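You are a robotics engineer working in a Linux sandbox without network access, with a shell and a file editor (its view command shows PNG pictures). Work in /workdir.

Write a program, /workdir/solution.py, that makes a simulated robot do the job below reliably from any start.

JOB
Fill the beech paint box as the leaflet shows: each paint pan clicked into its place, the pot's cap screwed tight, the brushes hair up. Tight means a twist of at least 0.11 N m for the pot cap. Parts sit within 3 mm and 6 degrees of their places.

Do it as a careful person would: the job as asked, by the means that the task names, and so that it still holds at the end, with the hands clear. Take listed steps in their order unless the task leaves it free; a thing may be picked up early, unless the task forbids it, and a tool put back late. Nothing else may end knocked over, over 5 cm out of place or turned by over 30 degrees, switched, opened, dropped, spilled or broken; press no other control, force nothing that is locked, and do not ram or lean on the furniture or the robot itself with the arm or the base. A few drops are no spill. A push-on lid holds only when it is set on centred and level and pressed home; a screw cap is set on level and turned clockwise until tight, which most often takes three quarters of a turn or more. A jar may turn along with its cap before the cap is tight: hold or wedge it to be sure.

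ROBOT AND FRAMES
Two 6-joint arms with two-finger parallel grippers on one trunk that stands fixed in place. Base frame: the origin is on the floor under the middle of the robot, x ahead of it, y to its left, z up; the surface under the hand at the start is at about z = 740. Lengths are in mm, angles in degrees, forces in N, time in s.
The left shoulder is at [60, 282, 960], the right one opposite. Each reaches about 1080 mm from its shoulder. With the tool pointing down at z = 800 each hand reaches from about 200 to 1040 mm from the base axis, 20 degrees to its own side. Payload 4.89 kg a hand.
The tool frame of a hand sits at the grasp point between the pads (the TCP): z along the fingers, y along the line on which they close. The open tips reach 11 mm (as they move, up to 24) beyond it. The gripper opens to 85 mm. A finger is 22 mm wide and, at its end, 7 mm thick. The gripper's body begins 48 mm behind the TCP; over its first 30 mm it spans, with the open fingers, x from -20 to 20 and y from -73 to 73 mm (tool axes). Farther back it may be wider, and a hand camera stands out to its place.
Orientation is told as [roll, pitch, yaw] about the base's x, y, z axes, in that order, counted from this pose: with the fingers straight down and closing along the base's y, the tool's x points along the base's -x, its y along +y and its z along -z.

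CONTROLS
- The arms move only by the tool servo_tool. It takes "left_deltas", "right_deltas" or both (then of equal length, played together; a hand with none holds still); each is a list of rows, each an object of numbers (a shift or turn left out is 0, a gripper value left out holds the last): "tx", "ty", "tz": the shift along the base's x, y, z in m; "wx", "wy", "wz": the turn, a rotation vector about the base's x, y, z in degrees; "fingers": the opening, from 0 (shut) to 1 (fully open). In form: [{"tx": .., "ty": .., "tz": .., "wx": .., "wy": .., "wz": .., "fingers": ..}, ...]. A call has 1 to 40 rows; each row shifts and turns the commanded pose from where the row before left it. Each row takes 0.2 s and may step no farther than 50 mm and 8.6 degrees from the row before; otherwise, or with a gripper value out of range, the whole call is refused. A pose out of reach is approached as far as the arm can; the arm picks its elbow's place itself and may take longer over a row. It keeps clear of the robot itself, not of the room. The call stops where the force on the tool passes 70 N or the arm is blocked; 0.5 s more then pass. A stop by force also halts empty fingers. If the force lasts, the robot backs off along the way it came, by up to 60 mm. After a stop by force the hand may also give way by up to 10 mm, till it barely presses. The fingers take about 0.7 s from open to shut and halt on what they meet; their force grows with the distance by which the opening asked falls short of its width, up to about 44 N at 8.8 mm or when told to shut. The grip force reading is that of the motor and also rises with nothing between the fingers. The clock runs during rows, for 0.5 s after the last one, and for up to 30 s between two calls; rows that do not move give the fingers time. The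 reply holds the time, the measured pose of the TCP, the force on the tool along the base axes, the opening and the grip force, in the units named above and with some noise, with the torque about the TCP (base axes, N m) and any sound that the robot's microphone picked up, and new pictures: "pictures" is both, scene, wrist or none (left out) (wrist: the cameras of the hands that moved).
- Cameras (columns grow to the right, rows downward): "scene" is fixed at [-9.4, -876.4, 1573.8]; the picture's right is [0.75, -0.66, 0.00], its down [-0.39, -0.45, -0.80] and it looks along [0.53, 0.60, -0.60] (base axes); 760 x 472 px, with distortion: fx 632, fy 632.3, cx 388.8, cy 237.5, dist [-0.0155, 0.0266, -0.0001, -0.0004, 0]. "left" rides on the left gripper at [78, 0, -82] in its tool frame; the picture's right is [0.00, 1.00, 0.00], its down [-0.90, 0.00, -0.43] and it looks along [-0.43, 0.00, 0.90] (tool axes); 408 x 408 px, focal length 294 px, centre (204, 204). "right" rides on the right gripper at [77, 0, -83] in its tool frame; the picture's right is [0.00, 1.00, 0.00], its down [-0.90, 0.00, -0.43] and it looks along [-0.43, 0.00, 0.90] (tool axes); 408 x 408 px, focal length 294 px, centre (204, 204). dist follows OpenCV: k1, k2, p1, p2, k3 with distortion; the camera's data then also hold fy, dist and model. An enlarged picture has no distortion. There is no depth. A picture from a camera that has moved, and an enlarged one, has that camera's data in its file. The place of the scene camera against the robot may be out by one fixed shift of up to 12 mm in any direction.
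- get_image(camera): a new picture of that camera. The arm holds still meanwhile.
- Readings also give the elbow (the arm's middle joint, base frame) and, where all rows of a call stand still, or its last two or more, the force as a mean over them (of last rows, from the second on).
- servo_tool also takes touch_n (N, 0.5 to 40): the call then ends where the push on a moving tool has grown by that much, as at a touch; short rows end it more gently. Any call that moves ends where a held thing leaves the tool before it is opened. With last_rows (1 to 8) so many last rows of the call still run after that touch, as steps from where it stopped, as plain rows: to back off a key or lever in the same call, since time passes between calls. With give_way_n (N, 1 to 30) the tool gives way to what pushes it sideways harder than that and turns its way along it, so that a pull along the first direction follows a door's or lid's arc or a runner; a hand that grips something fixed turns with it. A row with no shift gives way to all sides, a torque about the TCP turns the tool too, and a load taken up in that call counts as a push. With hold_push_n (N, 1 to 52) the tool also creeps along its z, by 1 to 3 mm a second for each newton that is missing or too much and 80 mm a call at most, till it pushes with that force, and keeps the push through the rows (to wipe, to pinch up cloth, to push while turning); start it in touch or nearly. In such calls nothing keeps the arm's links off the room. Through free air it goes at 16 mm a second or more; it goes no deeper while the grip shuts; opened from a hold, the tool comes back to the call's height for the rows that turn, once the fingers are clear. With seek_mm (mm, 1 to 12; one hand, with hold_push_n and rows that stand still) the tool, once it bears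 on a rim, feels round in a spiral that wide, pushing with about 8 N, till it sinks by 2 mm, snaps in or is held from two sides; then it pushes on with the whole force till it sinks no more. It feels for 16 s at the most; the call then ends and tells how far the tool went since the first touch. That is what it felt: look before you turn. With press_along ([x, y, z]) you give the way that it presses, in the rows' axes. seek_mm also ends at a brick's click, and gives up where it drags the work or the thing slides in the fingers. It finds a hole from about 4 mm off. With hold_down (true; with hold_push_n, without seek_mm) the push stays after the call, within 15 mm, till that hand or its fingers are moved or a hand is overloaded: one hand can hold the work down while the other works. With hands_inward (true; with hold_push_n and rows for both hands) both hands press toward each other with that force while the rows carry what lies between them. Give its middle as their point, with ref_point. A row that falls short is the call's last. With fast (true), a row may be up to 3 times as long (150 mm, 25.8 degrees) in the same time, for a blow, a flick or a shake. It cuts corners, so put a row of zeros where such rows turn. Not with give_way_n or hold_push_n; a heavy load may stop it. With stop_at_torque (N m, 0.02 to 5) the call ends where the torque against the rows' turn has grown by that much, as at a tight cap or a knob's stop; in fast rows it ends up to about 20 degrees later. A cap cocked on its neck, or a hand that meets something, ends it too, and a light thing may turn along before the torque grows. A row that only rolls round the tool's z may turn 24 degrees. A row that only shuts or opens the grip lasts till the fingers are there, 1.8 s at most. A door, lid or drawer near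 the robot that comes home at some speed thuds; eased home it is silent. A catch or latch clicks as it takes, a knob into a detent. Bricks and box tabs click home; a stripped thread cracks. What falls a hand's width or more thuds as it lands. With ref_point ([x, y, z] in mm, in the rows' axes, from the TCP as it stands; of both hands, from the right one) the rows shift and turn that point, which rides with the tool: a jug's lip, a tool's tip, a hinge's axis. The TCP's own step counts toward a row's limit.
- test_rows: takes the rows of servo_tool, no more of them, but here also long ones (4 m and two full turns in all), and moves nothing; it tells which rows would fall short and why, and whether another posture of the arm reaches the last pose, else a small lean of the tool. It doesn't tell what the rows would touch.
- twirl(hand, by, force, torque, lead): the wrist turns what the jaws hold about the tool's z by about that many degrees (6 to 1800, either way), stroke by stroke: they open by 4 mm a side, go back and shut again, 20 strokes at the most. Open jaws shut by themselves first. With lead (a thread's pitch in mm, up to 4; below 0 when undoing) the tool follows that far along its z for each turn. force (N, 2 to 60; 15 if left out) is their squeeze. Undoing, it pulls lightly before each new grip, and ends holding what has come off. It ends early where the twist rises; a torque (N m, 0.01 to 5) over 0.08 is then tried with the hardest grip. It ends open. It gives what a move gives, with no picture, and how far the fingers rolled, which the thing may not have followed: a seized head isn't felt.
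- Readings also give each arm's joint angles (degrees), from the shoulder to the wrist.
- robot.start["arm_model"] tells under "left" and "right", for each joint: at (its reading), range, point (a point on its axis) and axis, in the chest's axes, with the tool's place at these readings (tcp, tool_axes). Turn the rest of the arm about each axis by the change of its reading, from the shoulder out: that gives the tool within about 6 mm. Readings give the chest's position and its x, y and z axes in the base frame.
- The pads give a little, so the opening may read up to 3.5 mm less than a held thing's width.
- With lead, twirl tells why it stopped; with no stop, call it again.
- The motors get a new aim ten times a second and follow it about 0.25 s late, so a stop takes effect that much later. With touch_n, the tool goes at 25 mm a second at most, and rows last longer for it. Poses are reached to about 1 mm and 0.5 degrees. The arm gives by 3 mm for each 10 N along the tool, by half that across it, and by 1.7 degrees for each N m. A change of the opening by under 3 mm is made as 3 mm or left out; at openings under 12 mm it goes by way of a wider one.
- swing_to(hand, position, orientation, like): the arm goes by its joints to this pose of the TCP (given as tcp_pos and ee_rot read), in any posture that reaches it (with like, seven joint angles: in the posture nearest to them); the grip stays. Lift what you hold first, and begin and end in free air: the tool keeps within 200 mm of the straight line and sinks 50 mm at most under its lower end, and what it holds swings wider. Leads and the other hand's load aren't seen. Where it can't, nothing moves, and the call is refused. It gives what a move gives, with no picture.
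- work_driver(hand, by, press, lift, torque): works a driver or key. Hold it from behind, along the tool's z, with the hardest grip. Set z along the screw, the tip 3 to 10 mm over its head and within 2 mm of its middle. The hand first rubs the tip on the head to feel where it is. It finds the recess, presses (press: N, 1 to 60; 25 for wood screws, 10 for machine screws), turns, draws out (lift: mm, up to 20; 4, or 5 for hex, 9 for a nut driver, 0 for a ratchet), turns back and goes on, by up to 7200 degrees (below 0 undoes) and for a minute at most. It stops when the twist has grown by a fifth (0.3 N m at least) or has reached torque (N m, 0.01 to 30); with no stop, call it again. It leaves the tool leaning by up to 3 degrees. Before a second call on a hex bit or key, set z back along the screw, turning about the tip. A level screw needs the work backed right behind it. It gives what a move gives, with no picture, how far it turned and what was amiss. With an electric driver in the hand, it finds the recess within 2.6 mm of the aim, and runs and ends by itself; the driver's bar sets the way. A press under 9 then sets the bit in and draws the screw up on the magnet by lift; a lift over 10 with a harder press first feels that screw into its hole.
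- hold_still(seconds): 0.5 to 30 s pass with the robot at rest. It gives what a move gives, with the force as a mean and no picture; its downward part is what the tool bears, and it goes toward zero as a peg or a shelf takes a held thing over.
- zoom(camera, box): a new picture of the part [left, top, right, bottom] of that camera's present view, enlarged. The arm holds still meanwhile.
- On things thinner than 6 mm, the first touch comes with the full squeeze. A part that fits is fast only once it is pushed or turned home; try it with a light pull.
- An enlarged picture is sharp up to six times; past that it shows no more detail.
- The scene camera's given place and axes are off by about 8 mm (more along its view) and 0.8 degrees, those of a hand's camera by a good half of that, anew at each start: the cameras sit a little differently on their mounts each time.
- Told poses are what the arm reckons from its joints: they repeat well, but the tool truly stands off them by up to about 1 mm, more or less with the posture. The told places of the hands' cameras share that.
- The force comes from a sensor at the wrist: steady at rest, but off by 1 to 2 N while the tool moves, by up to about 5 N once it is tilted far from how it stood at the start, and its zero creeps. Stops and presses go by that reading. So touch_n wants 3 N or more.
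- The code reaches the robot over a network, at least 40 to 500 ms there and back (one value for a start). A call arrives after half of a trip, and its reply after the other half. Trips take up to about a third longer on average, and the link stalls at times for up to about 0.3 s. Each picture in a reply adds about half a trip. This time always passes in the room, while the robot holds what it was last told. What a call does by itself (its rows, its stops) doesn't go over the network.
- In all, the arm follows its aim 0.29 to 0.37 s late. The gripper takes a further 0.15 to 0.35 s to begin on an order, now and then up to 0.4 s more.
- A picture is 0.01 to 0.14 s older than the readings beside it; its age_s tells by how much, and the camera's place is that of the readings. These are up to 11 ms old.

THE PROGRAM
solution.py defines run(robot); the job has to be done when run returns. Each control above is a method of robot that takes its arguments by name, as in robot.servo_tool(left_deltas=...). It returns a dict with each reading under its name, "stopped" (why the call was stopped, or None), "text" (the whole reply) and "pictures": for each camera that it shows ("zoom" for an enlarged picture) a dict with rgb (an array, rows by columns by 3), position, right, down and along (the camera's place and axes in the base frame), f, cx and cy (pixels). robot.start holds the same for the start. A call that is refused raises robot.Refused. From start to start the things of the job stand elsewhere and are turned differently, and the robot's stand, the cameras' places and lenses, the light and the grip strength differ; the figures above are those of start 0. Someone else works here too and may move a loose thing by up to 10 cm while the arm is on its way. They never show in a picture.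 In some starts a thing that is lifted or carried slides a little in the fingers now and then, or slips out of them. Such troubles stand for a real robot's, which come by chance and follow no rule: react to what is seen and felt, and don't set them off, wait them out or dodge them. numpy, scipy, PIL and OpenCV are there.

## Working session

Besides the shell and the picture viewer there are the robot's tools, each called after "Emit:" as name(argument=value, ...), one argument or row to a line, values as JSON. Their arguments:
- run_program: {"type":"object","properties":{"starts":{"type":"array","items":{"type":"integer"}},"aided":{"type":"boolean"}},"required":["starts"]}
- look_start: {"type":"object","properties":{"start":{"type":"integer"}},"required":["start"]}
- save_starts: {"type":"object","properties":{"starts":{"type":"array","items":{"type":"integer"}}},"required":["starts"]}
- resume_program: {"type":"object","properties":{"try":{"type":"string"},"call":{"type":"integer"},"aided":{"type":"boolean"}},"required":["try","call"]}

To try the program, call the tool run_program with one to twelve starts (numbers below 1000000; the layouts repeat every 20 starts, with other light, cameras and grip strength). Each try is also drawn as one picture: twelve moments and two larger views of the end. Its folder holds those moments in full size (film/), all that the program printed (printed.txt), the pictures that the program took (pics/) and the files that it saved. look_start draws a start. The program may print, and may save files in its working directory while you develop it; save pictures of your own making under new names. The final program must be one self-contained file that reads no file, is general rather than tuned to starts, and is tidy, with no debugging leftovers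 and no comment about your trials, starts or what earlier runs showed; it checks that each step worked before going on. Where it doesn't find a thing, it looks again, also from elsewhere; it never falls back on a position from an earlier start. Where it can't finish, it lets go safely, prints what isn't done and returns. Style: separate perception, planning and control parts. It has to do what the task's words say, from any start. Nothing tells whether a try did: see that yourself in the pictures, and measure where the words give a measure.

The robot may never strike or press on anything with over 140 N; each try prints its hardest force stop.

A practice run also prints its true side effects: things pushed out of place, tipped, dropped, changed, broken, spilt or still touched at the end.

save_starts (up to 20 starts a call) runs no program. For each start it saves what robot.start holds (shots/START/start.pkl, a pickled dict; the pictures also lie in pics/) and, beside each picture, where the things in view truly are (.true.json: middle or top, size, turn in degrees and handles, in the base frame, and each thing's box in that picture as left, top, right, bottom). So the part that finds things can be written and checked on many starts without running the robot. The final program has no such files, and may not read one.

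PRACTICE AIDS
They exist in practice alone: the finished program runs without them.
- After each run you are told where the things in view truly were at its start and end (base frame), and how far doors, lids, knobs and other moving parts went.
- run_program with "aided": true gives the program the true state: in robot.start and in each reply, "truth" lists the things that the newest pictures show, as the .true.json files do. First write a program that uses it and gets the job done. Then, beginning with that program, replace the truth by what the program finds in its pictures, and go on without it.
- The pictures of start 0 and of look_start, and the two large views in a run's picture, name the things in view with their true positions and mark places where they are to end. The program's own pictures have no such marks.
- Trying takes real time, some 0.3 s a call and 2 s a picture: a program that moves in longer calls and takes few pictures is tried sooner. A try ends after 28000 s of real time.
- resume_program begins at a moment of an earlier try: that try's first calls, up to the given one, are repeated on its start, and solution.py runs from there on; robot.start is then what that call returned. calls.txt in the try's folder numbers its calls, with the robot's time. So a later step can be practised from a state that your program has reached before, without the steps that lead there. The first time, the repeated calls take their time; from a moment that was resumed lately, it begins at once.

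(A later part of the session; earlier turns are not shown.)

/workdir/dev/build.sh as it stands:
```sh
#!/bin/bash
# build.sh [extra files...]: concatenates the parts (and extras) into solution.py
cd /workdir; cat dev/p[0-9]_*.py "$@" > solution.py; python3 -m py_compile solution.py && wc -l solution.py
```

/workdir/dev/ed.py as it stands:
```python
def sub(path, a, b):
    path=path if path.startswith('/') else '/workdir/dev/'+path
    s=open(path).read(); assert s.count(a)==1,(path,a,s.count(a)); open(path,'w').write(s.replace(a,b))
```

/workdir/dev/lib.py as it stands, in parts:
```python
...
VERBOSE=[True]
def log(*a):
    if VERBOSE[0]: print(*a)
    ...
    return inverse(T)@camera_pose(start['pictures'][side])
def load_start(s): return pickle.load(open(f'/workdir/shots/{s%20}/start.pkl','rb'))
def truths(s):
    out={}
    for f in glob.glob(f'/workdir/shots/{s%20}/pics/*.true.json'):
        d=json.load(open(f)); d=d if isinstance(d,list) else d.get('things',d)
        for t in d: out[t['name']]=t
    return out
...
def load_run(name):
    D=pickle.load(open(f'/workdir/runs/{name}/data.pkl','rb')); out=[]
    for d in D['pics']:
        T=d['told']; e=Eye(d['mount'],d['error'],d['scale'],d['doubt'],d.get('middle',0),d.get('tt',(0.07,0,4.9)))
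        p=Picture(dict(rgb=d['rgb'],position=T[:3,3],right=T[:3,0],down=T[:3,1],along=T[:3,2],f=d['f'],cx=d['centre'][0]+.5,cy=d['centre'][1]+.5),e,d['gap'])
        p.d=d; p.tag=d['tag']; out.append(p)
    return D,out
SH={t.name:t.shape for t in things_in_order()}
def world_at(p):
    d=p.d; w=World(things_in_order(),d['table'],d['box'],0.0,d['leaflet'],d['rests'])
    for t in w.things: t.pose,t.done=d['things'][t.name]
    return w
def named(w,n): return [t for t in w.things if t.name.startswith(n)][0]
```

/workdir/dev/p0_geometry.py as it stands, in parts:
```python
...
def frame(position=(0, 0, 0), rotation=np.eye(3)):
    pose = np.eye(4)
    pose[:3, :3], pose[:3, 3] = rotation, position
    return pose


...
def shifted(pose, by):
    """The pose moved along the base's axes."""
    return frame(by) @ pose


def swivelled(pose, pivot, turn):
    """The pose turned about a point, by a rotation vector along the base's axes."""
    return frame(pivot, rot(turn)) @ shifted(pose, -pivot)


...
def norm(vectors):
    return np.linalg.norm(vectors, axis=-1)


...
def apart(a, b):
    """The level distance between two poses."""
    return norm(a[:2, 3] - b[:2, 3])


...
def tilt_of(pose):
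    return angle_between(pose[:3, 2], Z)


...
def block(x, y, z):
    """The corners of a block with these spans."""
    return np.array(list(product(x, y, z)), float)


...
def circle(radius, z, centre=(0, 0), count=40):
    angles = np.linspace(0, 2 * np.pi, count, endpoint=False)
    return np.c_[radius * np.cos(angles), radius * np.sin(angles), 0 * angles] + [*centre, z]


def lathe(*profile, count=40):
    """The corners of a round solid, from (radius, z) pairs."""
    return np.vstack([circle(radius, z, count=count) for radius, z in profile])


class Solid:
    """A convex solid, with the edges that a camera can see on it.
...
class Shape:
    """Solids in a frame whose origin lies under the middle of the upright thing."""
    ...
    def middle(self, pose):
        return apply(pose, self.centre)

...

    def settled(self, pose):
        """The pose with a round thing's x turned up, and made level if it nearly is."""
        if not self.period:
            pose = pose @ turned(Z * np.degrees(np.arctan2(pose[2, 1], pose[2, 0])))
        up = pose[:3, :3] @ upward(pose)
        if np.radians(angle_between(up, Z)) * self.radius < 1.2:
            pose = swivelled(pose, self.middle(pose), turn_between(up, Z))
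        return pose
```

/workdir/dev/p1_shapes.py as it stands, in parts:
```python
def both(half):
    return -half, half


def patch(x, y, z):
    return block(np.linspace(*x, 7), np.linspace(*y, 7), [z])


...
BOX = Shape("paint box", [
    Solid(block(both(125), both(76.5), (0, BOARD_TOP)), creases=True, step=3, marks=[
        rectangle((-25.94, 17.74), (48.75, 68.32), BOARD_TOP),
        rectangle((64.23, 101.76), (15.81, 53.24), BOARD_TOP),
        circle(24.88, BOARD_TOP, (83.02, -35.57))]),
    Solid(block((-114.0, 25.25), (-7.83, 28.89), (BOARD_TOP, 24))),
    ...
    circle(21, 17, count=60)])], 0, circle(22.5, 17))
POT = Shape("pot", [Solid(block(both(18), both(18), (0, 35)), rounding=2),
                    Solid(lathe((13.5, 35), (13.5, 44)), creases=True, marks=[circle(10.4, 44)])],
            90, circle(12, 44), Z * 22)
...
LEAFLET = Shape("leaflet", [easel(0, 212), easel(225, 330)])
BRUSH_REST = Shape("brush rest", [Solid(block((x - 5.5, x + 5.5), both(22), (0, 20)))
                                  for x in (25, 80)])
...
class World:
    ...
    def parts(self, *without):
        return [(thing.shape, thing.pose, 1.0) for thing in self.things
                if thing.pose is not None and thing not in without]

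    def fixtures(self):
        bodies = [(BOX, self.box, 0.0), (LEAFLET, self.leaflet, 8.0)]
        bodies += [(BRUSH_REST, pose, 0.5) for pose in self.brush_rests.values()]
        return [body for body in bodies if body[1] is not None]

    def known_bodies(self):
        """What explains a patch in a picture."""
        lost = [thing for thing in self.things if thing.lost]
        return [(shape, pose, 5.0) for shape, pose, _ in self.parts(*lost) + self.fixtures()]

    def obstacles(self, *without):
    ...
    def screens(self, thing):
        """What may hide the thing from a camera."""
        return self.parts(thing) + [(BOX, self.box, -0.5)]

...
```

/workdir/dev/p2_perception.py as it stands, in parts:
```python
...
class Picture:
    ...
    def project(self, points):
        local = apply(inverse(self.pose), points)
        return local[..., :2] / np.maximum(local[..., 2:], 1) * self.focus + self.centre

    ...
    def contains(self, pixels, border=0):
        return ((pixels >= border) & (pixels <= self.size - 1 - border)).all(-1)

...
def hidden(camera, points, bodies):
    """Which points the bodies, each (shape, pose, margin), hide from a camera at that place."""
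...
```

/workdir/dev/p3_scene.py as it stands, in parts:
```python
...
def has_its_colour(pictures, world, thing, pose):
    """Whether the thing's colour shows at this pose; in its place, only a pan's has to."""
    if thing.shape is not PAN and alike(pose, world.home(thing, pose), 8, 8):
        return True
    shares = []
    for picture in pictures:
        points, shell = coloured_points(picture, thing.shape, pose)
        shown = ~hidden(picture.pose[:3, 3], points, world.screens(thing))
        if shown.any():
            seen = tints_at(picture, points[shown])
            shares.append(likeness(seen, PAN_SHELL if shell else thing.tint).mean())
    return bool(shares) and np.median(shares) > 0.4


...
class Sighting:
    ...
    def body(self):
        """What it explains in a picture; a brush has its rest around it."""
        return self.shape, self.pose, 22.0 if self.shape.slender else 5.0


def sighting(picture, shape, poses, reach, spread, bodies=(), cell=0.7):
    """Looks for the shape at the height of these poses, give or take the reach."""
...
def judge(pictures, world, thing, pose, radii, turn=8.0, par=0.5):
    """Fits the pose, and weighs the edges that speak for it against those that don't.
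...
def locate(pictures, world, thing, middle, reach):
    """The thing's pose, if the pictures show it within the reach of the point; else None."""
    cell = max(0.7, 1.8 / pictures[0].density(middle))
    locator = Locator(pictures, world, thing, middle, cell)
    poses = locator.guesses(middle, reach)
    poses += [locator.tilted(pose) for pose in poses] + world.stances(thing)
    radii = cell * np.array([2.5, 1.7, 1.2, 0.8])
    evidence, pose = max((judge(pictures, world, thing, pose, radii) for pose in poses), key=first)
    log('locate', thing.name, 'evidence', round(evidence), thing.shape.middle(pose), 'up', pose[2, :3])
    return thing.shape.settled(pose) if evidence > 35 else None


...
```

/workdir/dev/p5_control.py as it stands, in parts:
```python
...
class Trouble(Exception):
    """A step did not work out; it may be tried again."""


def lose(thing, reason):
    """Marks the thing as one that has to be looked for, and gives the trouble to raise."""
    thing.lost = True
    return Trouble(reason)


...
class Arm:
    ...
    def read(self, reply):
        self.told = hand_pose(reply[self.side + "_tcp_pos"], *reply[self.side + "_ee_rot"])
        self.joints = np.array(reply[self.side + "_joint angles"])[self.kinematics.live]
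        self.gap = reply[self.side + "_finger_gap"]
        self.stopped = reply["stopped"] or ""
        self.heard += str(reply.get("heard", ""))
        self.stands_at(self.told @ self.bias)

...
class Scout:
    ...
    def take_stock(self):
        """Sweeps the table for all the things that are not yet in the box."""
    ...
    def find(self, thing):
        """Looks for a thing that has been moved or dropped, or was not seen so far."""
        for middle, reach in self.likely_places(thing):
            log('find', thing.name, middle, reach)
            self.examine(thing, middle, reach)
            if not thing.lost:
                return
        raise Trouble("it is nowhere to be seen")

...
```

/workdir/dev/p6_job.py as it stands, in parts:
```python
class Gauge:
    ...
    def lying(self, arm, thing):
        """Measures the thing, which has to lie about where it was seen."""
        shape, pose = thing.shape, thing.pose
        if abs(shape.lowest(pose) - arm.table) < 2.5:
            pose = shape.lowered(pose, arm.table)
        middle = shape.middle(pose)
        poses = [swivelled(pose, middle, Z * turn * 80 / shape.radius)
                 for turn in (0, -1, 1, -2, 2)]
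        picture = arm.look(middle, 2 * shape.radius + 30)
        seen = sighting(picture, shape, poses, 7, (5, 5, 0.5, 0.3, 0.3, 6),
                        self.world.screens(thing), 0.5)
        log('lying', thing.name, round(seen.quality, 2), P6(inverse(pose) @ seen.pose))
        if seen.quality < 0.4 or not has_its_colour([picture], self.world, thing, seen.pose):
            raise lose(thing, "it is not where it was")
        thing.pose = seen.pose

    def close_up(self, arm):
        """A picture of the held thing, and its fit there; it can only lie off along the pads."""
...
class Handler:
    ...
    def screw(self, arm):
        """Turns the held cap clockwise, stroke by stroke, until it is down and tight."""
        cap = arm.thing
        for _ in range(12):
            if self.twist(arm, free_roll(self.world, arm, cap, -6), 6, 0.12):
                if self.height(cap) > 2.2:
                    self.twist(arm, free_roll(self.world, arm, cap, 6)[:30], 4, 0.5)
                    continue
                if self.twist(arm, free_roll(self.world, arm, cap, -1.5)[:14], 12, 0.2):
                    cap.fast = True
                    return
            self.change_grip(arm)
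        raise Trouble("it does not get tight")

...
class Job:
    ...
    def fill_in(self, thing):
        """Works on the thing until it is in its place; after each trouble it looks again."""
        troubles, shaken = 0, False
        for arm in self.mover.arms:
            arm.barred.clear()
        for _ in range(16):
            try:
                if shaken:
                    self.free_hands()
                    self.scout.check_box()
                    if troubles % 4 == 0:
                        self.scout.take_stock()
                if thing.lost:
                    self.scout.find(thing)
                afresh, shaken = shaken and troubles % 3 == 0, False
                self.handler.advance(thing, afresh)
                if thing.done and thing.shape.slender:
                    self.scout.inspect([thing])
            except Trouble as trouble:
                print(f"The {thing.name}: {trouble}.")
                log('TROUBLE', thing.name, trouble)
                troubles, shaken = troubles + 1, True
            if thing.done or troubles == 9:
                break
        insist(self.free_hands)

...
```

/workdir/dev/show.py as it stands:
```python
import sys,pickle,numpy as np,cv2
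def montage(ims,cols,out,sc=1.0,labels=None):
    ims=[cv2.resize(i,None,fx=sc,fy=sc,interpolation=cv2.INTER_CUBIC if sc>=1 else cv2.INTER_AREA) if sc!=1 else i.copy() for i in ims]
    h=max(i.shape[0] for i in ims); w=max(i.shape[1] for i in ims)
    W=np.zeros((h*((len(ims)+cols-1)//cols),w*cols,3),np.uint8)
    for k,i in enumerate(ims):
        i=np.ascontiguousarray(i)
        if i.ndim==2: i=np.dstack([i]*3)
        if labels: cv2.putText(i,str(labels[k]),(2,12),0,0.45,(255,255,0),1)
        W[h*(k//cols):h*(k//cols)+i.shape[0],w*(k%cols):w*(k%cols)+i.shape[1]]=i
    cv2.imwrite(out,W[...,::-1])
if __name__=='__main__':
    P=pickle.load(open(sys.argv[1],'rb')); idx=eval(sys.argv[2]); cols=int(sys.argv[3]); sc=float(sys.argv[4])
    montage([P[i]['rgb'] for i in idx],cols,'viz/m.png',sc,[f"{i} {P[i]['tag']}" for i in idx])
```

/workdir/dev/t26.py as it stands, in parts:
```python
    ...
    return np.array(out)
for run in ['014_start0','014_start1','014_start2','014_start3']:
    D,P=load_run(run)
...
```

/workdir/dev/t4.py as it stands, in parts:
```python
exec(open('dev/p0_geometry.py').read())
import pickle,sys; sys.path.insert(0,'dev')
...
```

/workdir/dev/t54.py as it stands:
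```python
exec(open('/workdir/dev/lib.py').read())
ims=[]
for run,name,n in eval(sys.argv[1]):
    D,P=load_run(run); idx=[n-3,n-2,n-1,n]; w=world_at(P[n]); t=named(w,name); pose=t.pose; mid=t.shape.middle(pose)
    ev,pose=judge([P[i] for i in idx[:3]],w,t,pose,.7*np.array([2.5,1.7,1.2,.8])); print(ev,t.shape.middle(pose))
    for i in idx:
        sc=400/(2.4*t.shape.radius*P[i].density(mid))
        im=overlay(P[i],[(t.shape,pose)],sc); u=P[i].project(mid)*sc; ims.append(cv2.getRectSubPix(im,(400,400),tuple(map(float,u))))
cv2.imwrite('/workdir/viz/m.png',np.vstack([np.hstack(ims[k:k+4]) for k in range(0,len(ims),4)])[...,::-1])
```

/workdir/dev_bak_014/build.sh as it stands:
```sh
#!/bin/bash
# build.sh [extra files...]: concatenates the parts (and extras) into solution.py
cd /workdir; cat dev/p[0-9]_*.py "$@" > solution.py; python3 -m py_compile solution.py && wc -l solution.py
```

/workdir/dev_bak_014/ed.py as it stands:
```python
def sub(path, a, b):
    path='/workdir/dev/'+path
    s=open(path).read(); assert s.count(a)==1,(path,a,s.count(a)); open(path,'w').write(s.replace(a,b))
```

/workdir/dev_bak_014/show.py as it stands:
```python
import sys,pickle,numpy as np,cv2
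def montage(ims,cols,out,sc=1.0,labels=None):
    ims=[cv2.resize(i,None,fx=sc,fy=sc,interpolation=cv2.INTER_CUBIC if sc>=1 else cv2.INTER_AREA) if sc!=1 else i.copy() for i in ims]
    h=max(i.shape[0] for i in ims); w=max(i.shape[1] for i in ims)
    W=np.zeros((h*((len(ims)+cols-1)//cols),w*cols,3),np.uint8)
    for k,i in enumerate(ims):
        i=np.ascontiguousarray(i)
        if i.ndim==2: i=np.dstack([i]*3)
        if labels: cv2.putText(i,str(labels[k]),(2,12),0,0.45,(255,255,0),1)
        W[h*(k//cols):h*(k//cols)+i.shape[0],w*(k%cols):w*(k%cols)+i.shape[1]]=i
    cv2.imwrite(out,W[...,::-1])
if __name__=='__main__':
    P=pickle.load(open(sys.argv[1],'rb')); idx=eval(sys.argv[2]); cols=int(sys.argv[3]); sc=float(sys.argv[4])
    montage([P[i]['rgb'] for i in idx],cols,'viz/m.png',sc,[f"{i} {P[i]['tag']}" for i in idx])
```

View /workdir/viz/m.png

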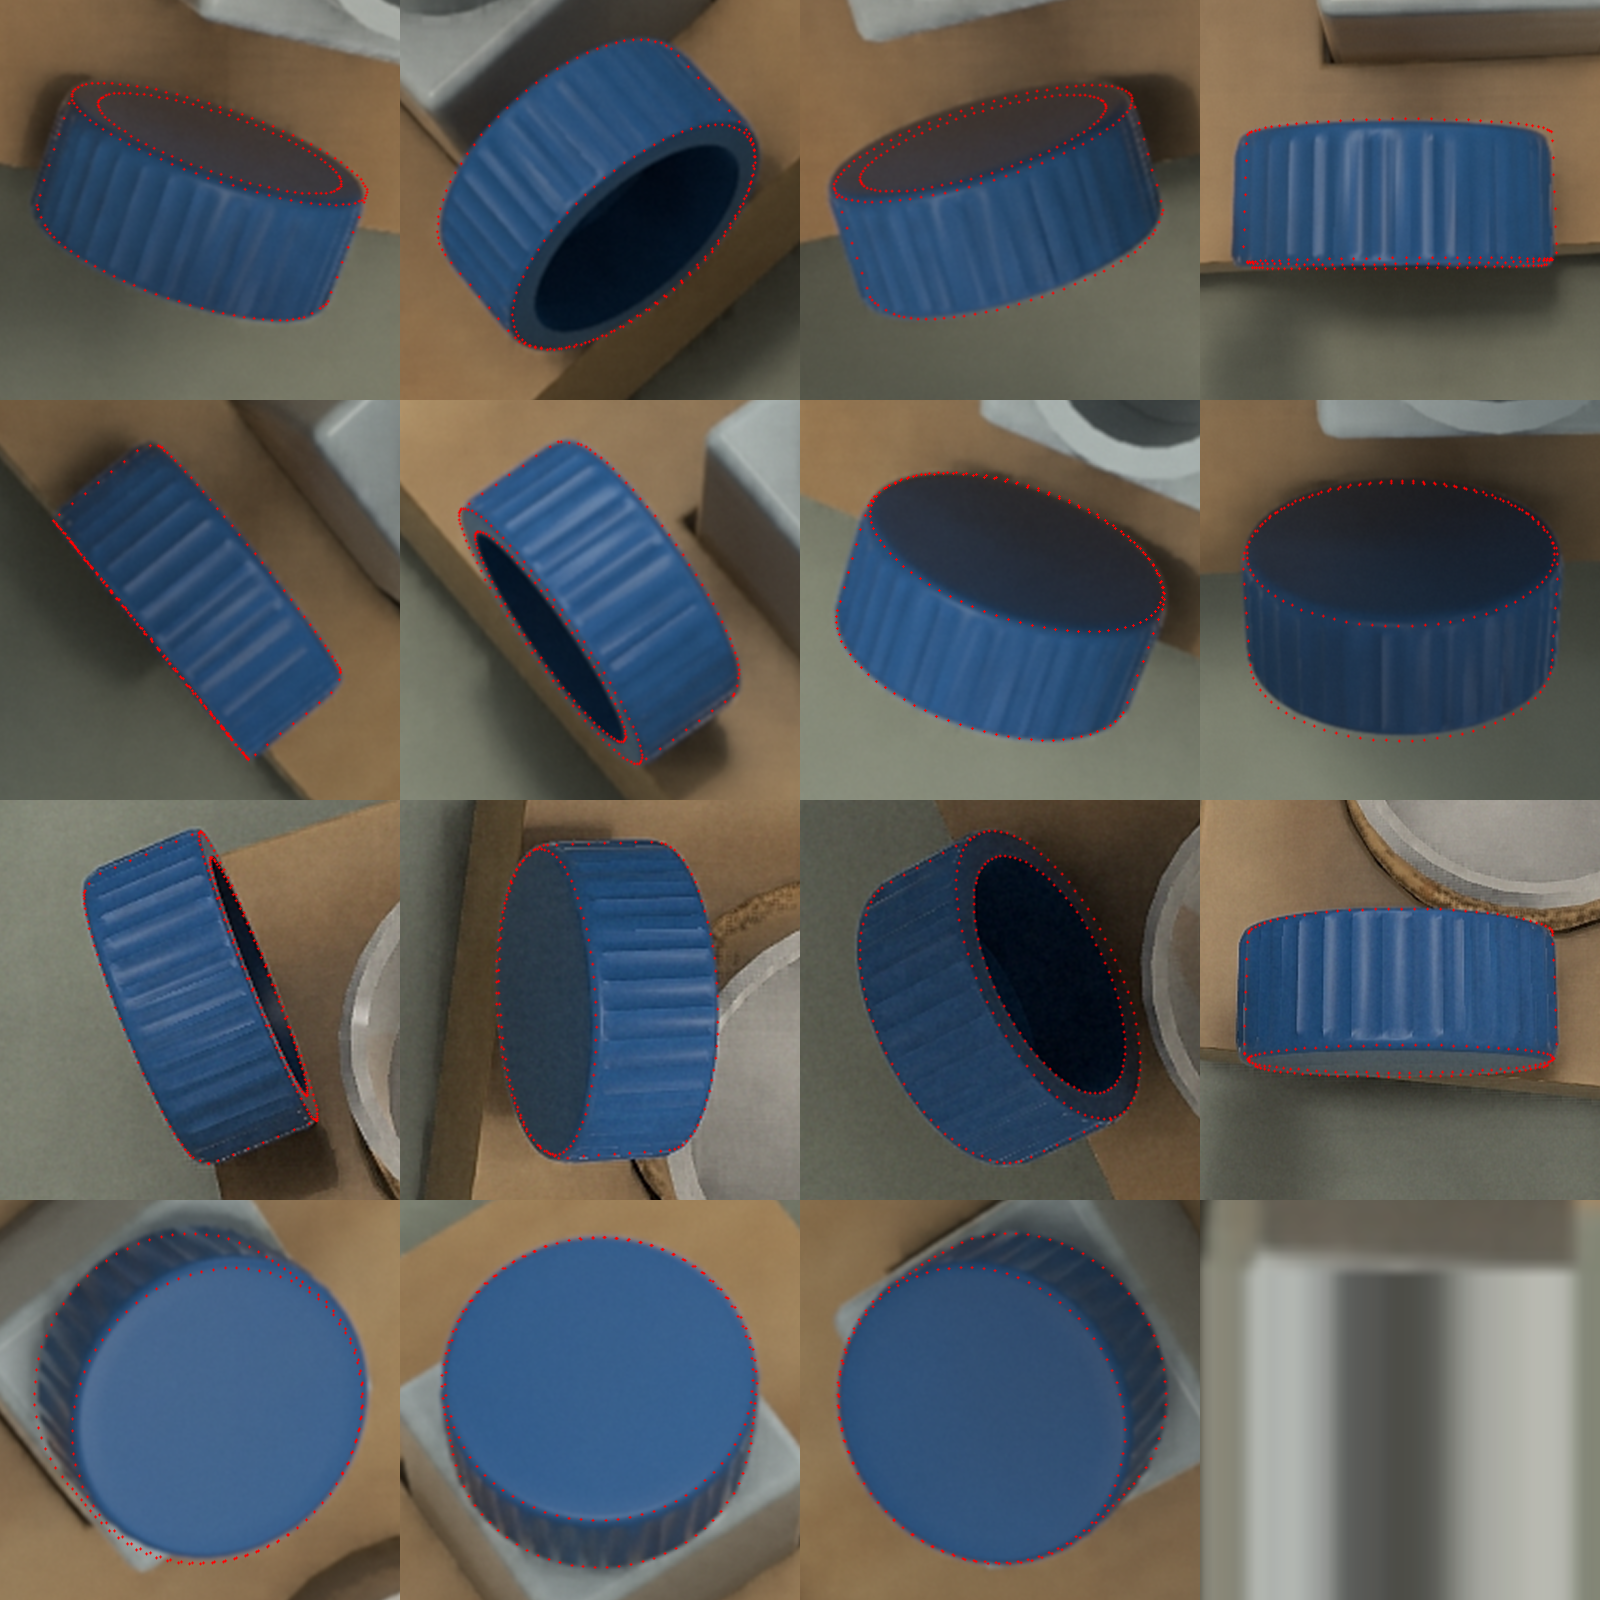

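```bash
cd /workdir; cat > dev/e.py <<'EOF'
exec(open('/workdir/dev/lib.py').read())
for s in range(20):
    T=truths(s); names=[n for n in T if 'brush' in n]
    if s==0: print(T.keys()); [print(T[n]) for n in names]
    try:
        r,g=T['red paintbrush'],T['green paintbrush']; print(s,names,np.round(norm(np.array(r['centre'])-g['centre']),1),r.get('turn'),g.get('turn'))
    except Exception as e: print(s,names)
EOF
python3 dev/e.py | cut -c1-400
```

```text
dict_keys(['beech paint box', 'red paintbrush', 'green paintbrush', 'mixing dish', 'square water pot', 'block eraser', 'yellow paint pan', 'orange paint pan', 'red paint pan', 'pink paint pan', 'purple paint pan', 'blue paint pan', 'teal paint pan', 'green paint pan', 'beige paint pan', 'brown paint pan'])
{'name': 'red paintbrush', 'centre': [752.0, -280.0, 756.0], 'size': [9.0, 9.0, 131.0], 'yaw': -176.0, 'tilt': 90, 'foot_top_z': [751.0, 762.0]}
{'name': 'green paintbrush', 'centre': [801.0, -273.0, 756.0], 'size': [9.0, 9.0, 128.0], 'yaw': 8.0, 'tilt': 90, 'foot_top_z': [751.0, 762.0]}
0 ['red paintbrush', 'green paintbrush'] 49.5 None None
1 ['red paintbrush', 'green paintbrush'] 49.2 None None
2 ['red paintbrush', 'green paintbrush'] 48.7 None None
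3 ['red paintbrush', 'green paintbrush'] 49.1 None None
4 ['red paintbrush', 'green paintbrush'] 48.0 None None
5 ['red paintbrush', 'green paintbrush'] 48.5 None None
6 ['red paintbrush', 'green paintbrush'] 48.5 None None
7 ['red paintbrush', 'green paintbrush'] 48.8 None None
8 ['red paintbrush', 'green paintbrush'] 49.3 None None
9 ['red paintbrush', 'green paintbrush'] 49.0 None None
10 ['red paintbrush', 'green paintbrush'] 49.2 None None
11 ['red paintbrush', 'green paintbrush'] 48.1 None None
12 ['red paintbrush', 'green paintbrush'] 48.5 None None
13 ['red paintbrush', 'green paintbrush'] 49.1 None None
14 ['red paintbrush', 'green paintbrush'] 48.5 None None
15 ['red paintbrush', 'green paintbrush'] 47.8 None None
16 ['red paintbrush', 'green paintbrush'] 49.3 None None
17 ['red paintbrush', 'green paintbrush'] 48.3 None None
18 ['red paintbrush', 'green paintbrush'] 49.2 None None
19 ['red paintbrush', 'green paintbrush'] 48.3 None None
```

```bash
cd /workdir; cat > dev/e.py <<'EOF'
exec(open('dev/ed.py').read())
sub('p1_shapes.py','both(22), (0, 20)','both(16), (0, 20)')
sub('p1_shapes.py','''        bodies = [(BOX, self.box, 0.0), (LEAFLET, self.leaflet, 8.0)]
        bodies += [(BRUSH_REST, pose, 0.5) for pose in self.brush_rests.values()]
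        return [body for body in bodies if body[1] is not None]
''','''        """The box, the leaflet and the brush rest, which runs on between the two brushes."""
        rests = list(self.brush_rests.values())
        rests += [shifted(a, (b - a)[:3, 3] / 2) for a, b in combinations(rests, 2)
                  if apart(a, b) < 60]
        bodies = [(BOX, self.box, 0.0), (LEAFLET, self.leaflet, 8.0)]
        return [body for body in bodies if body[1] is not None] \\
            + [(BRUSH_REST, pose, 0.5) for pose in rests]

    def lost_things(self):
        return [thing for thing in self.things if thing.lost]
''')
sub('p1_shapes.py','''        lost = [thing for thing in self.things if thing.lost]
        return [(shape, pose, 5.0) for shape, pose, _ in self.parts(*lost) + self.fixtures()]
''','''        bodies = self.parts(*self.lost_things()) + self.fixtures()
        return [(shape, pose, 5.0) for shape, pose, _ in bodies]
''')
sub('p1_shapes.py','return self.parts(thing) + [(BOX, self.box, -0.5)]','return self.parts(thing, *self.lost_things()) + [(BOX, self.box, -0.5)]')
sub('p0_geometry.py','''    def settled(self, pose):''','''    def overturned(self, pose):
        """The poses in which its main solid fills about the same space with another side up."""
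        centre = self.solids[0].centre
        return [pose @ swivelled(frame(), centre, axis * angle)
                for axis in (X, Y) for angle in (90, 180, 270)]

    def settled(self, pose):''')
sub('p3_scene.py','''    evidence, pose = max((judge(pictures, world, thing, pose, radii) for pose in poses), key=first)
    log('locate\'''','''    weigh = partial(judge, pictures, world, thing, radii=cell * np.array([2.5, 1.7, 1.2, 0.8]))
    best = max(map(weigh, poses), key=first)
    evidence, pose = max(best, *map(weigh, thing.shape.overturned(best[1])), key=first)
    log('locate\'''')
sub('p3_scene.py','''    radii = cell * np.array([2.5, 1.7, 1.2, 0.8])
''','')
sub('p3_scene.py','''        shown = ~hidden(picture.pose[:3, 3], points, world.screens(thing))
''','''        shown = picture.contains(picture.project(points)) \\
            & ~hidden(picture.pose[:3, 3], points, world.screens(thing))
''')
sub('p5_control.py','''    """A step did not work out; it may be tried again."""
''','''    """A step did not work out; it may be tried again."""
    weight = 1


class Missing(Trouble):
    """A search has found nothing, which leaves little hope for the next one."""
    weight = 4
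''')
sub('p5_control.py','raise Trouble("it is nowhere to be seen")','raise Missing("it is nowhere to be seen")')
sub('p6_job.py','''                        self.scout.take_stock()
                if thing.lost:
''','''                        self.scout.take_stock()
                    thing.lost = thing.lost or troubles > 1
                if thing.lost:
''')
sub('p6_job.py','troubles, shaken = troubles + 1, True','troubles, shaken = troubles + trouble.weight, True')
sub('p6_job.py','troubles == 9','troubles > 9')
sub('p6_job.py','''        for _ in range(12):
            if self.twist''','''        for _ in range(8):
            if self.twist''')
sub('p6_job.py','raise Trouble("it does not get tight")','raise lose(cap, "it does not get tight")')
sub('p6_job.py','''        seen = sighting(picture, shape, poses, 7, (5, 5, 0.5, 0.3, 0.3, 6),
                        self.world.screens(thing), 0.5)
''','''        upright = tilt_of(pose) < 1 or shape.slender
        spread = (5, 5, 0.5, 0.3, 0.3, 6) if upright else (5, 5, 1, 3, 3, 6)
        seen = sighting(picture, shape, poses, 7, spread, self.world.screens(thing), 0.5)
''')
sub('p6_job.py','''        thing.pose = seen.pose

    def close_up''','''        thing.pose = seen.pose if upright else shape.settled(seen.pose)

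    def close_up''')
EOF
python3 dev/e.py; cat > dev/t55.py <<'EOF'
# relocates all saved examine triples
exec(open('/workdir/dev/lib.py').read())
VERBOSE[0]=False
for run in sys.argv[1:]:
    D,P=load_run(run)
    for l in open(f'runs/{run}/log.txt'):
        m=re.match(r'\[\d+s p(\d+)\] locate (.*) evidence (-?\d+) \[(.*?)\] up \[(.*)\]',l)
        if m and m[2] in ('cap','dish','pot','eraser') and int(m[3])>35:
            n=int(m[1]); idx=[i for i in (n-3,n-2,n-1) if P[i].d['point'] is not None and np.allclose(P[i].d['point'],P[n-1].d['point'])]
            w=world_at(P[idx[0]]); 
            for t in w.things: t.lost=False
            t=named(w,m[2]); reach=round((P[n-1].d['width']-20)/2-t.shape.radius)
            ev=[]; log=lambda *a: ev.append(a[3]) if a[0]=='locate' else None
            pose=locate([P[i] for i in idx],w,t,P[idx[0]].d['point'],reach)
            print(run,n,m[2],reach,'was',m[3],m[5],'now',ev,None if pose is None else (t.shape.middle(pose).round(1),pose[2,:3].round(2),pose[:3,2].round(2)),flush=True)
EOF
(OMP_NUM_THREADS=1 python3 dev/t55.py 021_start4 > /tmp/a.txt &  OMP_NUM_THREADS=1 python3 dev/t55.py 021_start5 021_start6 > /tmp/b.txt; wait); cat /tmp/a.txt /tmp/b.txt | sed 's/array//g'
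```

```text
021_start4 292 eraser 105 was 73 -0.   -0.02  1.   now [73] (([ 496.3, -216.8,  747.8]), ([0., 0., 1.]), ([0., 0., 1.]))
021_start4 295 eraser 20 was 147 0.01 0.   1.   now [147] (([ 496.3, -216.7,  748. ]), ([-0., -0.,  1.]), ([-0.,  0.,  1.]))
021_start4 299 eraser 105 was 110 -0.    0.03  1.   now [110] (([ 499.6, -216.8,  747.6]), ([ 0., -0.,  1.]), ([-0., -0.,  1.]))
021_start4 302 eraser 20 was 151 -0.   -0.02  1.   now [151] (([ 499.4, -216.7,  748.5]), ([0., 0., 1.]), ([0., 0., 1.]))
021_start4 306 eraser 105 was 146 -0.02 -0.    1.   now [146] (([ 499.1, -216.6,  747.7]), ([0., 0., 1.]), ([ 0., -0.,  1.]))
021_start5 271 eraser 105 was 119 -0.01 -0.02  1.   now [119] (([526.8, -91. , 768.2]), ([0., 0., 1.]), ([-0., -0.,  1.]))
021_start5 274 eraser 20 was 133 -0.    0.02  1.   now [133] (([526.5, -91.1, 768.2]), ([ 0., -0.,  1.]), ([-0.,  0.,  1.]))
021_start5 289 dish 105 was 394  0.12 -0.26  0.96 now [394] (([ 551.6, -227.8,  754.4]), ([ 0.29, -0.  ,  0.96]), ([-0.1 ,  0.27,  0.96]))
021_start5 292 dish 20 was 368  0.11 -0.26  0.96 now [368] (([ 551.4, -227.7,  754.1]), ([ 0.29, -0.  ,  0.96]), ([-0.1 ,  0.27,  0.96]))
021_start5 309 pot 105 was 196  0.96 -0.   -0.28 now [196] (([ 722.8, -232.6,  760.5]), ([ 0.96, -0.  , -0.28]), ([-0.81,  0.51, -0.28]))
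021_start5 312 pot 20 was 188  0.96  0.   -0.3  now [188] (([ 722.7, -232.4,  761.1]), ([ 0.96,  0.  , -0.3 ]), ([-0.81,  0.51, -0.3 ]))
021_start5 319 pot 105 was 83 -0.    0.19 -0.98 now [134] (([ 723.3, -232.7,  761.2]), ([-0.  , -0.97, -0.25]), ([-0.82,  0.51, -0.25]))
021_start5 322 pot 20 was 133  0.96  0.   -0.29 now [133] (([ 722.8, -232.2,  760.4]), ([ 0.96,  0.  , -0.29]), ([-0.81,  0.51, -0.29]))
021_start5 329 pot 105 was 98  0.    0.2  -0.98 now [131] (([ 723.3, -232.6,  761. ]), ([-0.  , -0.96, -0.26]), ([-0.82,  0.51, -0.26]))
021_start5 332 pot 20 was 127  0.96  0.   -0.29 now [127] (([ 723. , -232.4,  760.4]), ([ 0.96,  0.  , -0.29]), ([-0.81,  0.5 , -0.29]))
021_start5 353 cap 105 was 213  1.   -0.02 -0.   now [227] (([ 522.4, -154.4,  777.1]), ([ 1., -0.,  0.]), ([ 0.51, -0.86,  0.  ]))
021_start5 356 cap 20 was 171  1.   -0.03 -0.   now [202] (([ 522.5, -154.3,  776.8]), ([1., 0., 0.]), ([ 0.51, -0.86,  0.  ]))bash:  6838 Killed                     OMP_NUM_THREADS=1 python3 dev/t55.py 021_start5 021_start6 > /tmp/b.txt
```

```bash
cd /workdir; free -g | head -2; cat > dev/e.py <<'EOF'
exec(open('dev/ed.py').read())
sub('lib.py','''    for d in D['pics']:
        T=d['told']''','''    class Lazy:
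        def __len__(s): return len(D['pics'])
        def __getitem__(s,i): return [one(d) for d in D['pics'][i]] if isinstance(i,slice) else cached(i)
    cached=lru_cache(12)(lambda i:one(D['pics'][i]))
    def one(d):
        T=d['told']''')
sub('lib.py',"out.append(p)\n    return D,out","return p\n    return D,Lazy()")
sub('t55.py',"in ('cap','dish','pot','eraser')","in ('cap','dish','pot')")
EOF
python3 dev/e.py; OMP_NUM_THREADS=1 python3 dev/t55.py 021_start4 021_start6 | sed 's/array//g'
```

```text
               total        used        free      shared  buff/cache   available
Mem:               3           0           3           0           0           3
021_start4 368 dish 105 was 390  0.01 -0.    1.   now [390] (([500.1, -71.9, 769.2]), ([-0.,  0.,  1.]), ([ 0., -0.,  1.]))
021_start4 371 dish 20 was 367  0. -0.  1. now [367] (([499.7, -72. , 768.8]), ([-0.,  0.,  1.]), ([ 0., -0.,  1.]))
021_start4 386 pot 105 was 144  1.   -0.01 -0.03 now [144] (([ 490.5, -157.3,  758.3]), ([1., 0., 0.]), ([0.53, 0.85, 0.  ]))
021_start4 389 pot 20 was 128  1.  0. -0. now [128] (([ 490.8, -157. ,  758.2]), ([ 1., -0.,  0.]), ([0.53, 0.85, 0.  ]))
021_start4 408 cap 105 was 198  0.04 -0.03  1.   now [315] (([ 621.7, -184.4,  746.5]), ([-0., -0., -1.]), ([-0., -0., -1.]))
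021_start4 411 cap 20 was 131 0.05 0.02 1.   now [301] (([ 621.6, -183.8,  747.1]), ([-0., -0., -1.]), ([-0.,  0., -1.]))
021_start4 489 cap 105 was 157 1.   0.04 0.06 now [169] (([579.7,   4.2, 777.5]), ([ 1., -0., -0.]), ([-0.94,  0.33, -0.  ]))
021_start4 492 cap 20 was 54  1.    0.01 -0.04 now [56] (([580.4,   4.6, 777.3]), ([ 1., -0.,  0.]), ([ 0.95, -0.33,  0.  ]))
021_start4 499 cap 105 was 169  0.88 -0.47  0.05 now [182] (([579.4,   3.7, 778.4]), ([ 1., -0., -0.]), ([-0.95,  0.32, -0.  ]))
021_start4 502 cap 20 was 190 1.   0.03 0.05 now [192] (([579.4,   3.9, 778.9]), ([ 1.,  0., -0.]), ([-0.95,  0.32, -0.  ]))
021_start4 519 cap 20 was 158 -0.02  0.04  1.   now [158] (([548.4,  27.8, 791.6]), ([-0.,  0.,  1.]), ([-0.,  0.,  1.]))
021_start6 315 dish 105 was 407  0.01 -0.01  1.   now [407] (([418. , -78.4, 748.1]), ([-0., -0.,  1.]), ([ 0., -0.,  1.]))
021_start6 318 dish 20 was 361 -0.  0.  1. now [361] (([417.7, -77.9, 748. ]), ([-0., -0.,  1.]), ([-0.,  0.,  1.]))
021_start6 335 pot 20 was 312 0. 0. 1. now [312] (([657. , -22. , 761.3]), ([-0., -0.,  1.]), ([0., 0., 1.]))
021_start6 343 pot 105 was 151  0.99  0.02 -0.12 now [151] (([508. ,   6.2, 787.7]), ([ 0.99,  0.02, -0.12]), ([-0.07, -0.99, -0.12]))
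021_start6 346 pot 20 was 63  0.99  0.01 -0.11 now [63] (([507.9,   6.2, 787.1]), ([ 0.99,  0.01, -0.11]), ([-0.07, -0.99, -0.11]))
021_start6 1147 cap 105 was 41 0.8  0.6  0.04 now [6] None
```

```bash
cd /workdir; OMP_NUM_THREADS=1 python3 dev/t54.py "[('021_start4','pot',389),('021_start5','pot',322),('021_start6','pot',346)]"
```

```text
  judge pot 129 support [0.564 0.752 0.728] length 681 [ 490.803 -156.985  758.216] up [ 1.     0.001 -0.001]
128.89392618600272 [ 490.803 -156.985  758.216]
  judge pot 134 support [0.718 0.795 0.666] length 587 [ 722.852 -232.176  760.426] up [ 0.957  0.001 -0.291]
133.72683825296153 [ 722.852 -232.176  760.426]
  judge pot 64 support [0.645 0.652 0.52 ] length 675 [507.941   6.184 787.195] up [ 0.994  0.008 -0.11 ]
64.00892795226312 [507.941   6.184 787.195]
```

View /workdir/viz/m.png

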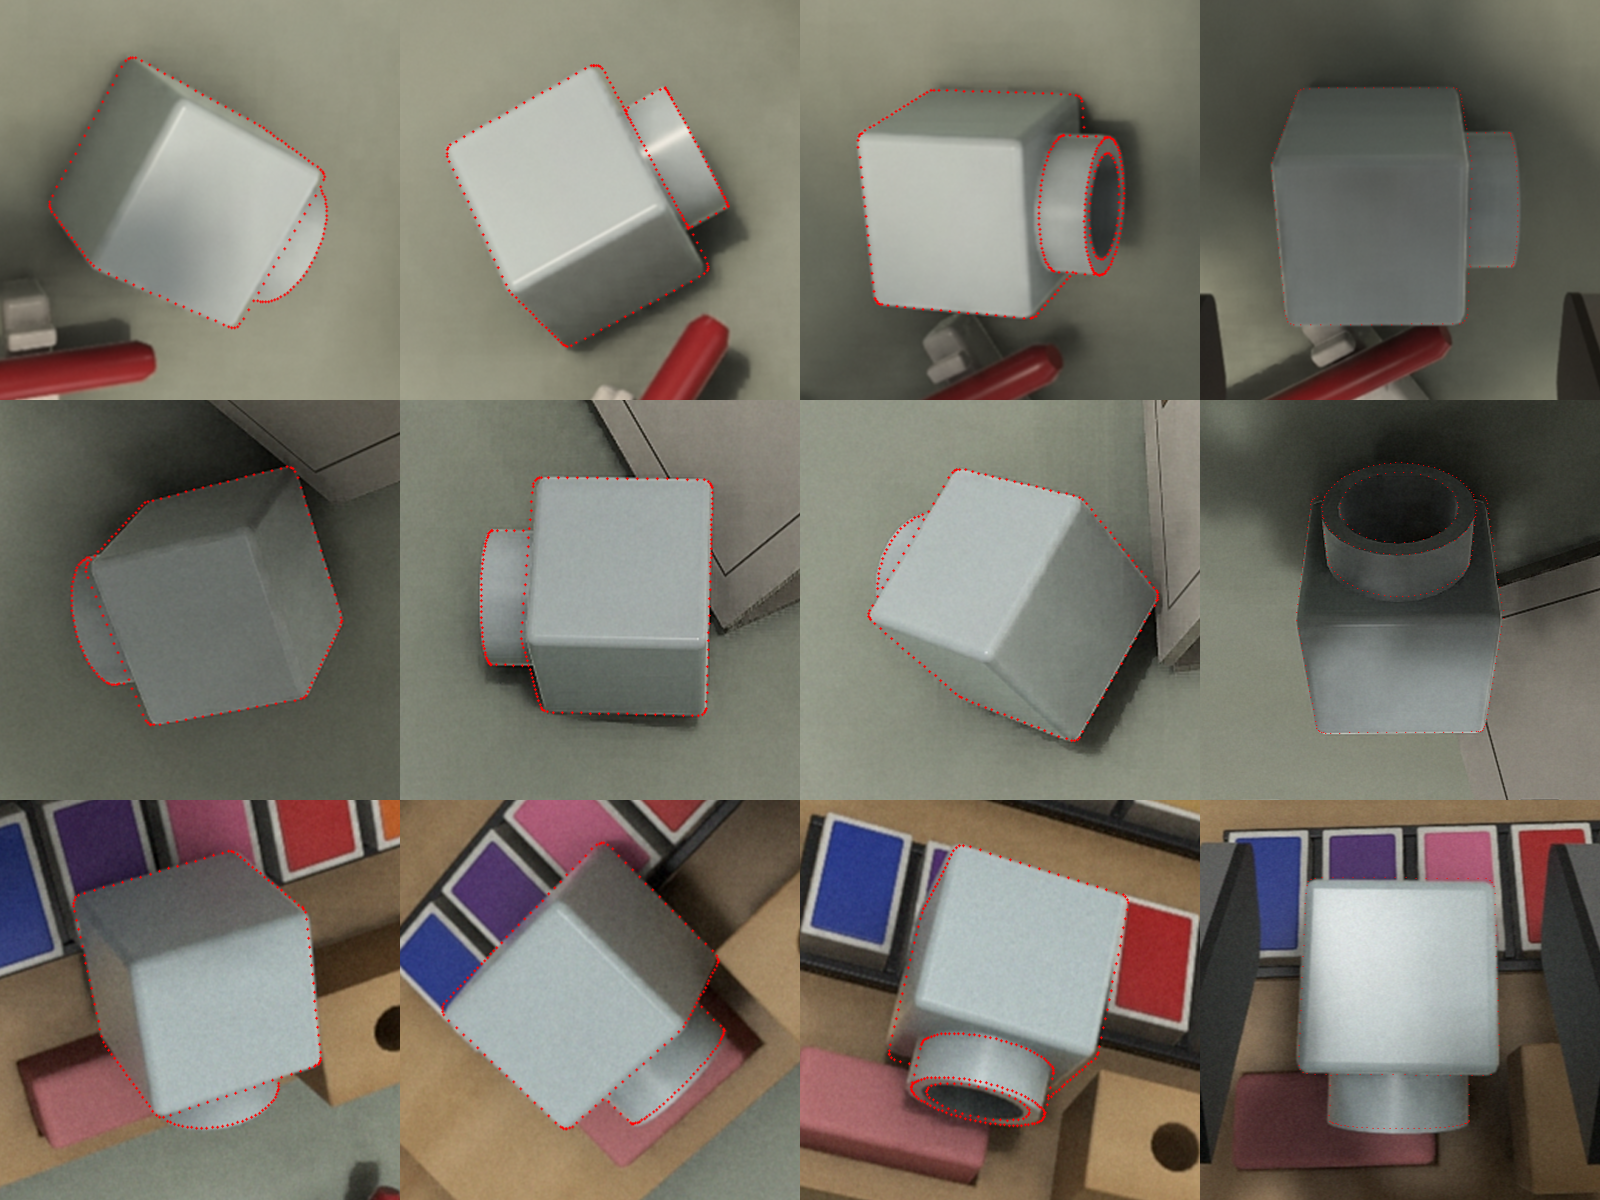

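```bash
cd /workdir; cat > dev/t56.py <<'EOF'
exec(open('/workdir/dev/lib.py').read())
VERBOSE[0]=False
name=sys.argv[1]; sets=[]
cases={'pot':{'021_start4':[386,389],'021_start5':[309,312,322],'021_start6':[335,343,346],'014_start0':[223,226]},
 'eraser':{'021_start4':[292,295,302],'021_start5':[271,274]}}[name]
for run,ns in cases.items():
    D,P=load_run(run)
    for n in ns:
        w=world_at(P[n]); t=named(w,name); sets.append(([P[i] for i in (n-3,n-2,n-1)],w,t,t.pose))
    del D,P
def pot(hw,h,r,nr,H,ir): return Shape("pot",[Solid(block(both(hw),both(hw),(0,h)),rounding=r),Solid(lathe((nr,h),(nr,H)),creases=True,marks=[circle(ir,H)])],90,circle(12,H),Z*22)
def eraser(a,b,h,r): return Shape("eraser",[Solid(block(both(a),both(b),(0,h)),rounding=r)],180,patch(both(17),both(6),h))
make,x={'pot':(pot,[18,35,2,13.5,44,10.4]),'eraser':(eraser,[21,9,16,2])}[name]
def score(x,show=False):
    sh=make(*x); out=[]
    for pics,w,t,pose in sets:
        t.shape=sh; out.append(judge(pics,w,t,pose,.7*np.array([2.5,1.7,1.2,.8]))[0])
    if show: print(np.round(x,2),np.round(out))
    return sum(out)
x=np.array(x,float); best=score(x,True)
for step in (.5,.25,.12):
    for k in range(len(x)):
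        for sg in (1,-1):
            while True:
                y=x.copy(); y[k]+=sg*step; s=score(y)
                if s>best+2: x,best=y,s
                else: break
    score(x,True)
EOF
OMP_NUM_THREADS=1 python3 dev/t56.py pot; OMP_NUM_THREADS=1 python3 dev/t56.py eraser
```

```text
[21.  9. 16.  2.] [ 44. 138. 153.  51. 132.]
[21.   9.  15.5  2. ] [ 33. 141. 154.  89. 132.]
[21.   9.  15.5  2. ] [ 33. 141. 154.  89. 132.]
[21.    9.   15.62  2.  ] [ 44. 142. 150.  83. 133.]Traceback (most recent call last):
  File "/workdir/dev/t56.py", line 20, in <module>
    x=np.array(x,float); best=score(x,True)
                              ~~~~~^^^^^^^^
  File "/workdir/dev/t56.py", line 17, in score
    t.shape=sh; out.append(judge(pics,w,t,pose,.7*np.array([2.5,1.7,1.2,.8]))[0])
                           ~~~~~^^^^^^^^^^^^^^^^^^^^^^^^^^^^^^^^^^^^^^^^^^^^^
  File "/workdir/dev/p3_scene.py", line 245, in judge
    pose = fit(pictures, shape, pose, radii, (4, 4, 4, turn, turn, turn), screens).pose
           ~~~^^^^^^^^^^^^^^^^^^^^^^^^^^^^^^^^^^^^^^^^^^^^^^^^^^^^^^^^^^^^^^^^^^^^
  File "/workdir/dev/p2_perception.py", line 213, in fit
    matches = [match_edges(picture, shape, pose, radius, [picture.hand, *bodies])
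               ~~~~~~~~~~~^^^^^^^^^^^^^^^^^^^^^^^^^^^^^^^^^^^^^^^^^^^^^^^^^^^^^^^
  File "/workdir/dev/p2_perception.py", line 160, in match_edges
    points, pixels, normals, lengths = visible_edges(picture, shape, pose, bodies)
                                       ~~~~~~~~~~~~~^^^^^^^^^^^^^^^^^^^^^^^^^^^^^^
  File "/workdir/dev/p2_perception.py", line 113, in visible_edges
    eye, parts = apply(inverse(pose), picture.pose[:3, 3]), []
                       ~~~~~~~^^^^^^
  File "/workdir/dev/p0_geometry.py", line 64, in inverse
    return frame(-pose[:3, :3].T @ pose[:3, 3], pose[:3, :3].T)
                  ~~~~^^^^^^^^
TypeError: 'NoneType' object is not subscriptable
```

```bash
cd /workdir; sed -i "s/t=named(w,name); sets.append/t=named(w,name); t.pose is None or sets.append/" dev/t56.py; OMP_NUM_THREADS=1 python3 dev/t56.py pot
```

```text
[18.  35.   2.  13.5 44.  10.4] [ 32. 129.  84. 189. 134. 310.  21.  64. 283.]
[18.  34.   2.  13.5 44.  10.4] [117. 216. 145. 277. 218. 361. 107. 175. 382.]
[18.   34.    1.75 13.5  44.25 10.4 ] [141. 215. 161. 273. 224. 360. 142. 161. 367.]
[18.   34.    1.87 13.62 44.13 10.28] [135. 223. 165. 276. 225. 363. 141. 175. 376.]
```

```bash
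cd /workdir; cat > dev/e.py <<'EOF'
exec(open('dev/ed.py').read())
sub('p1_shapes.py','both(18), (0, 35)), rounding=2),','both(18), (0, 34)), rounding=1.9),')
sub('p1_shapes.py','lathe((13.5, 35), (13.5, 44)), creases=True, marks=[circle(10.4, 44)])','lathe((13.6, 34), (13.6, 44)), creases=True, marks=[circle(10.3, 44)])')
EOF
python3 dev/e.py; dev/build.sh dev/debug.py
```

```text
2531 solution.py
```

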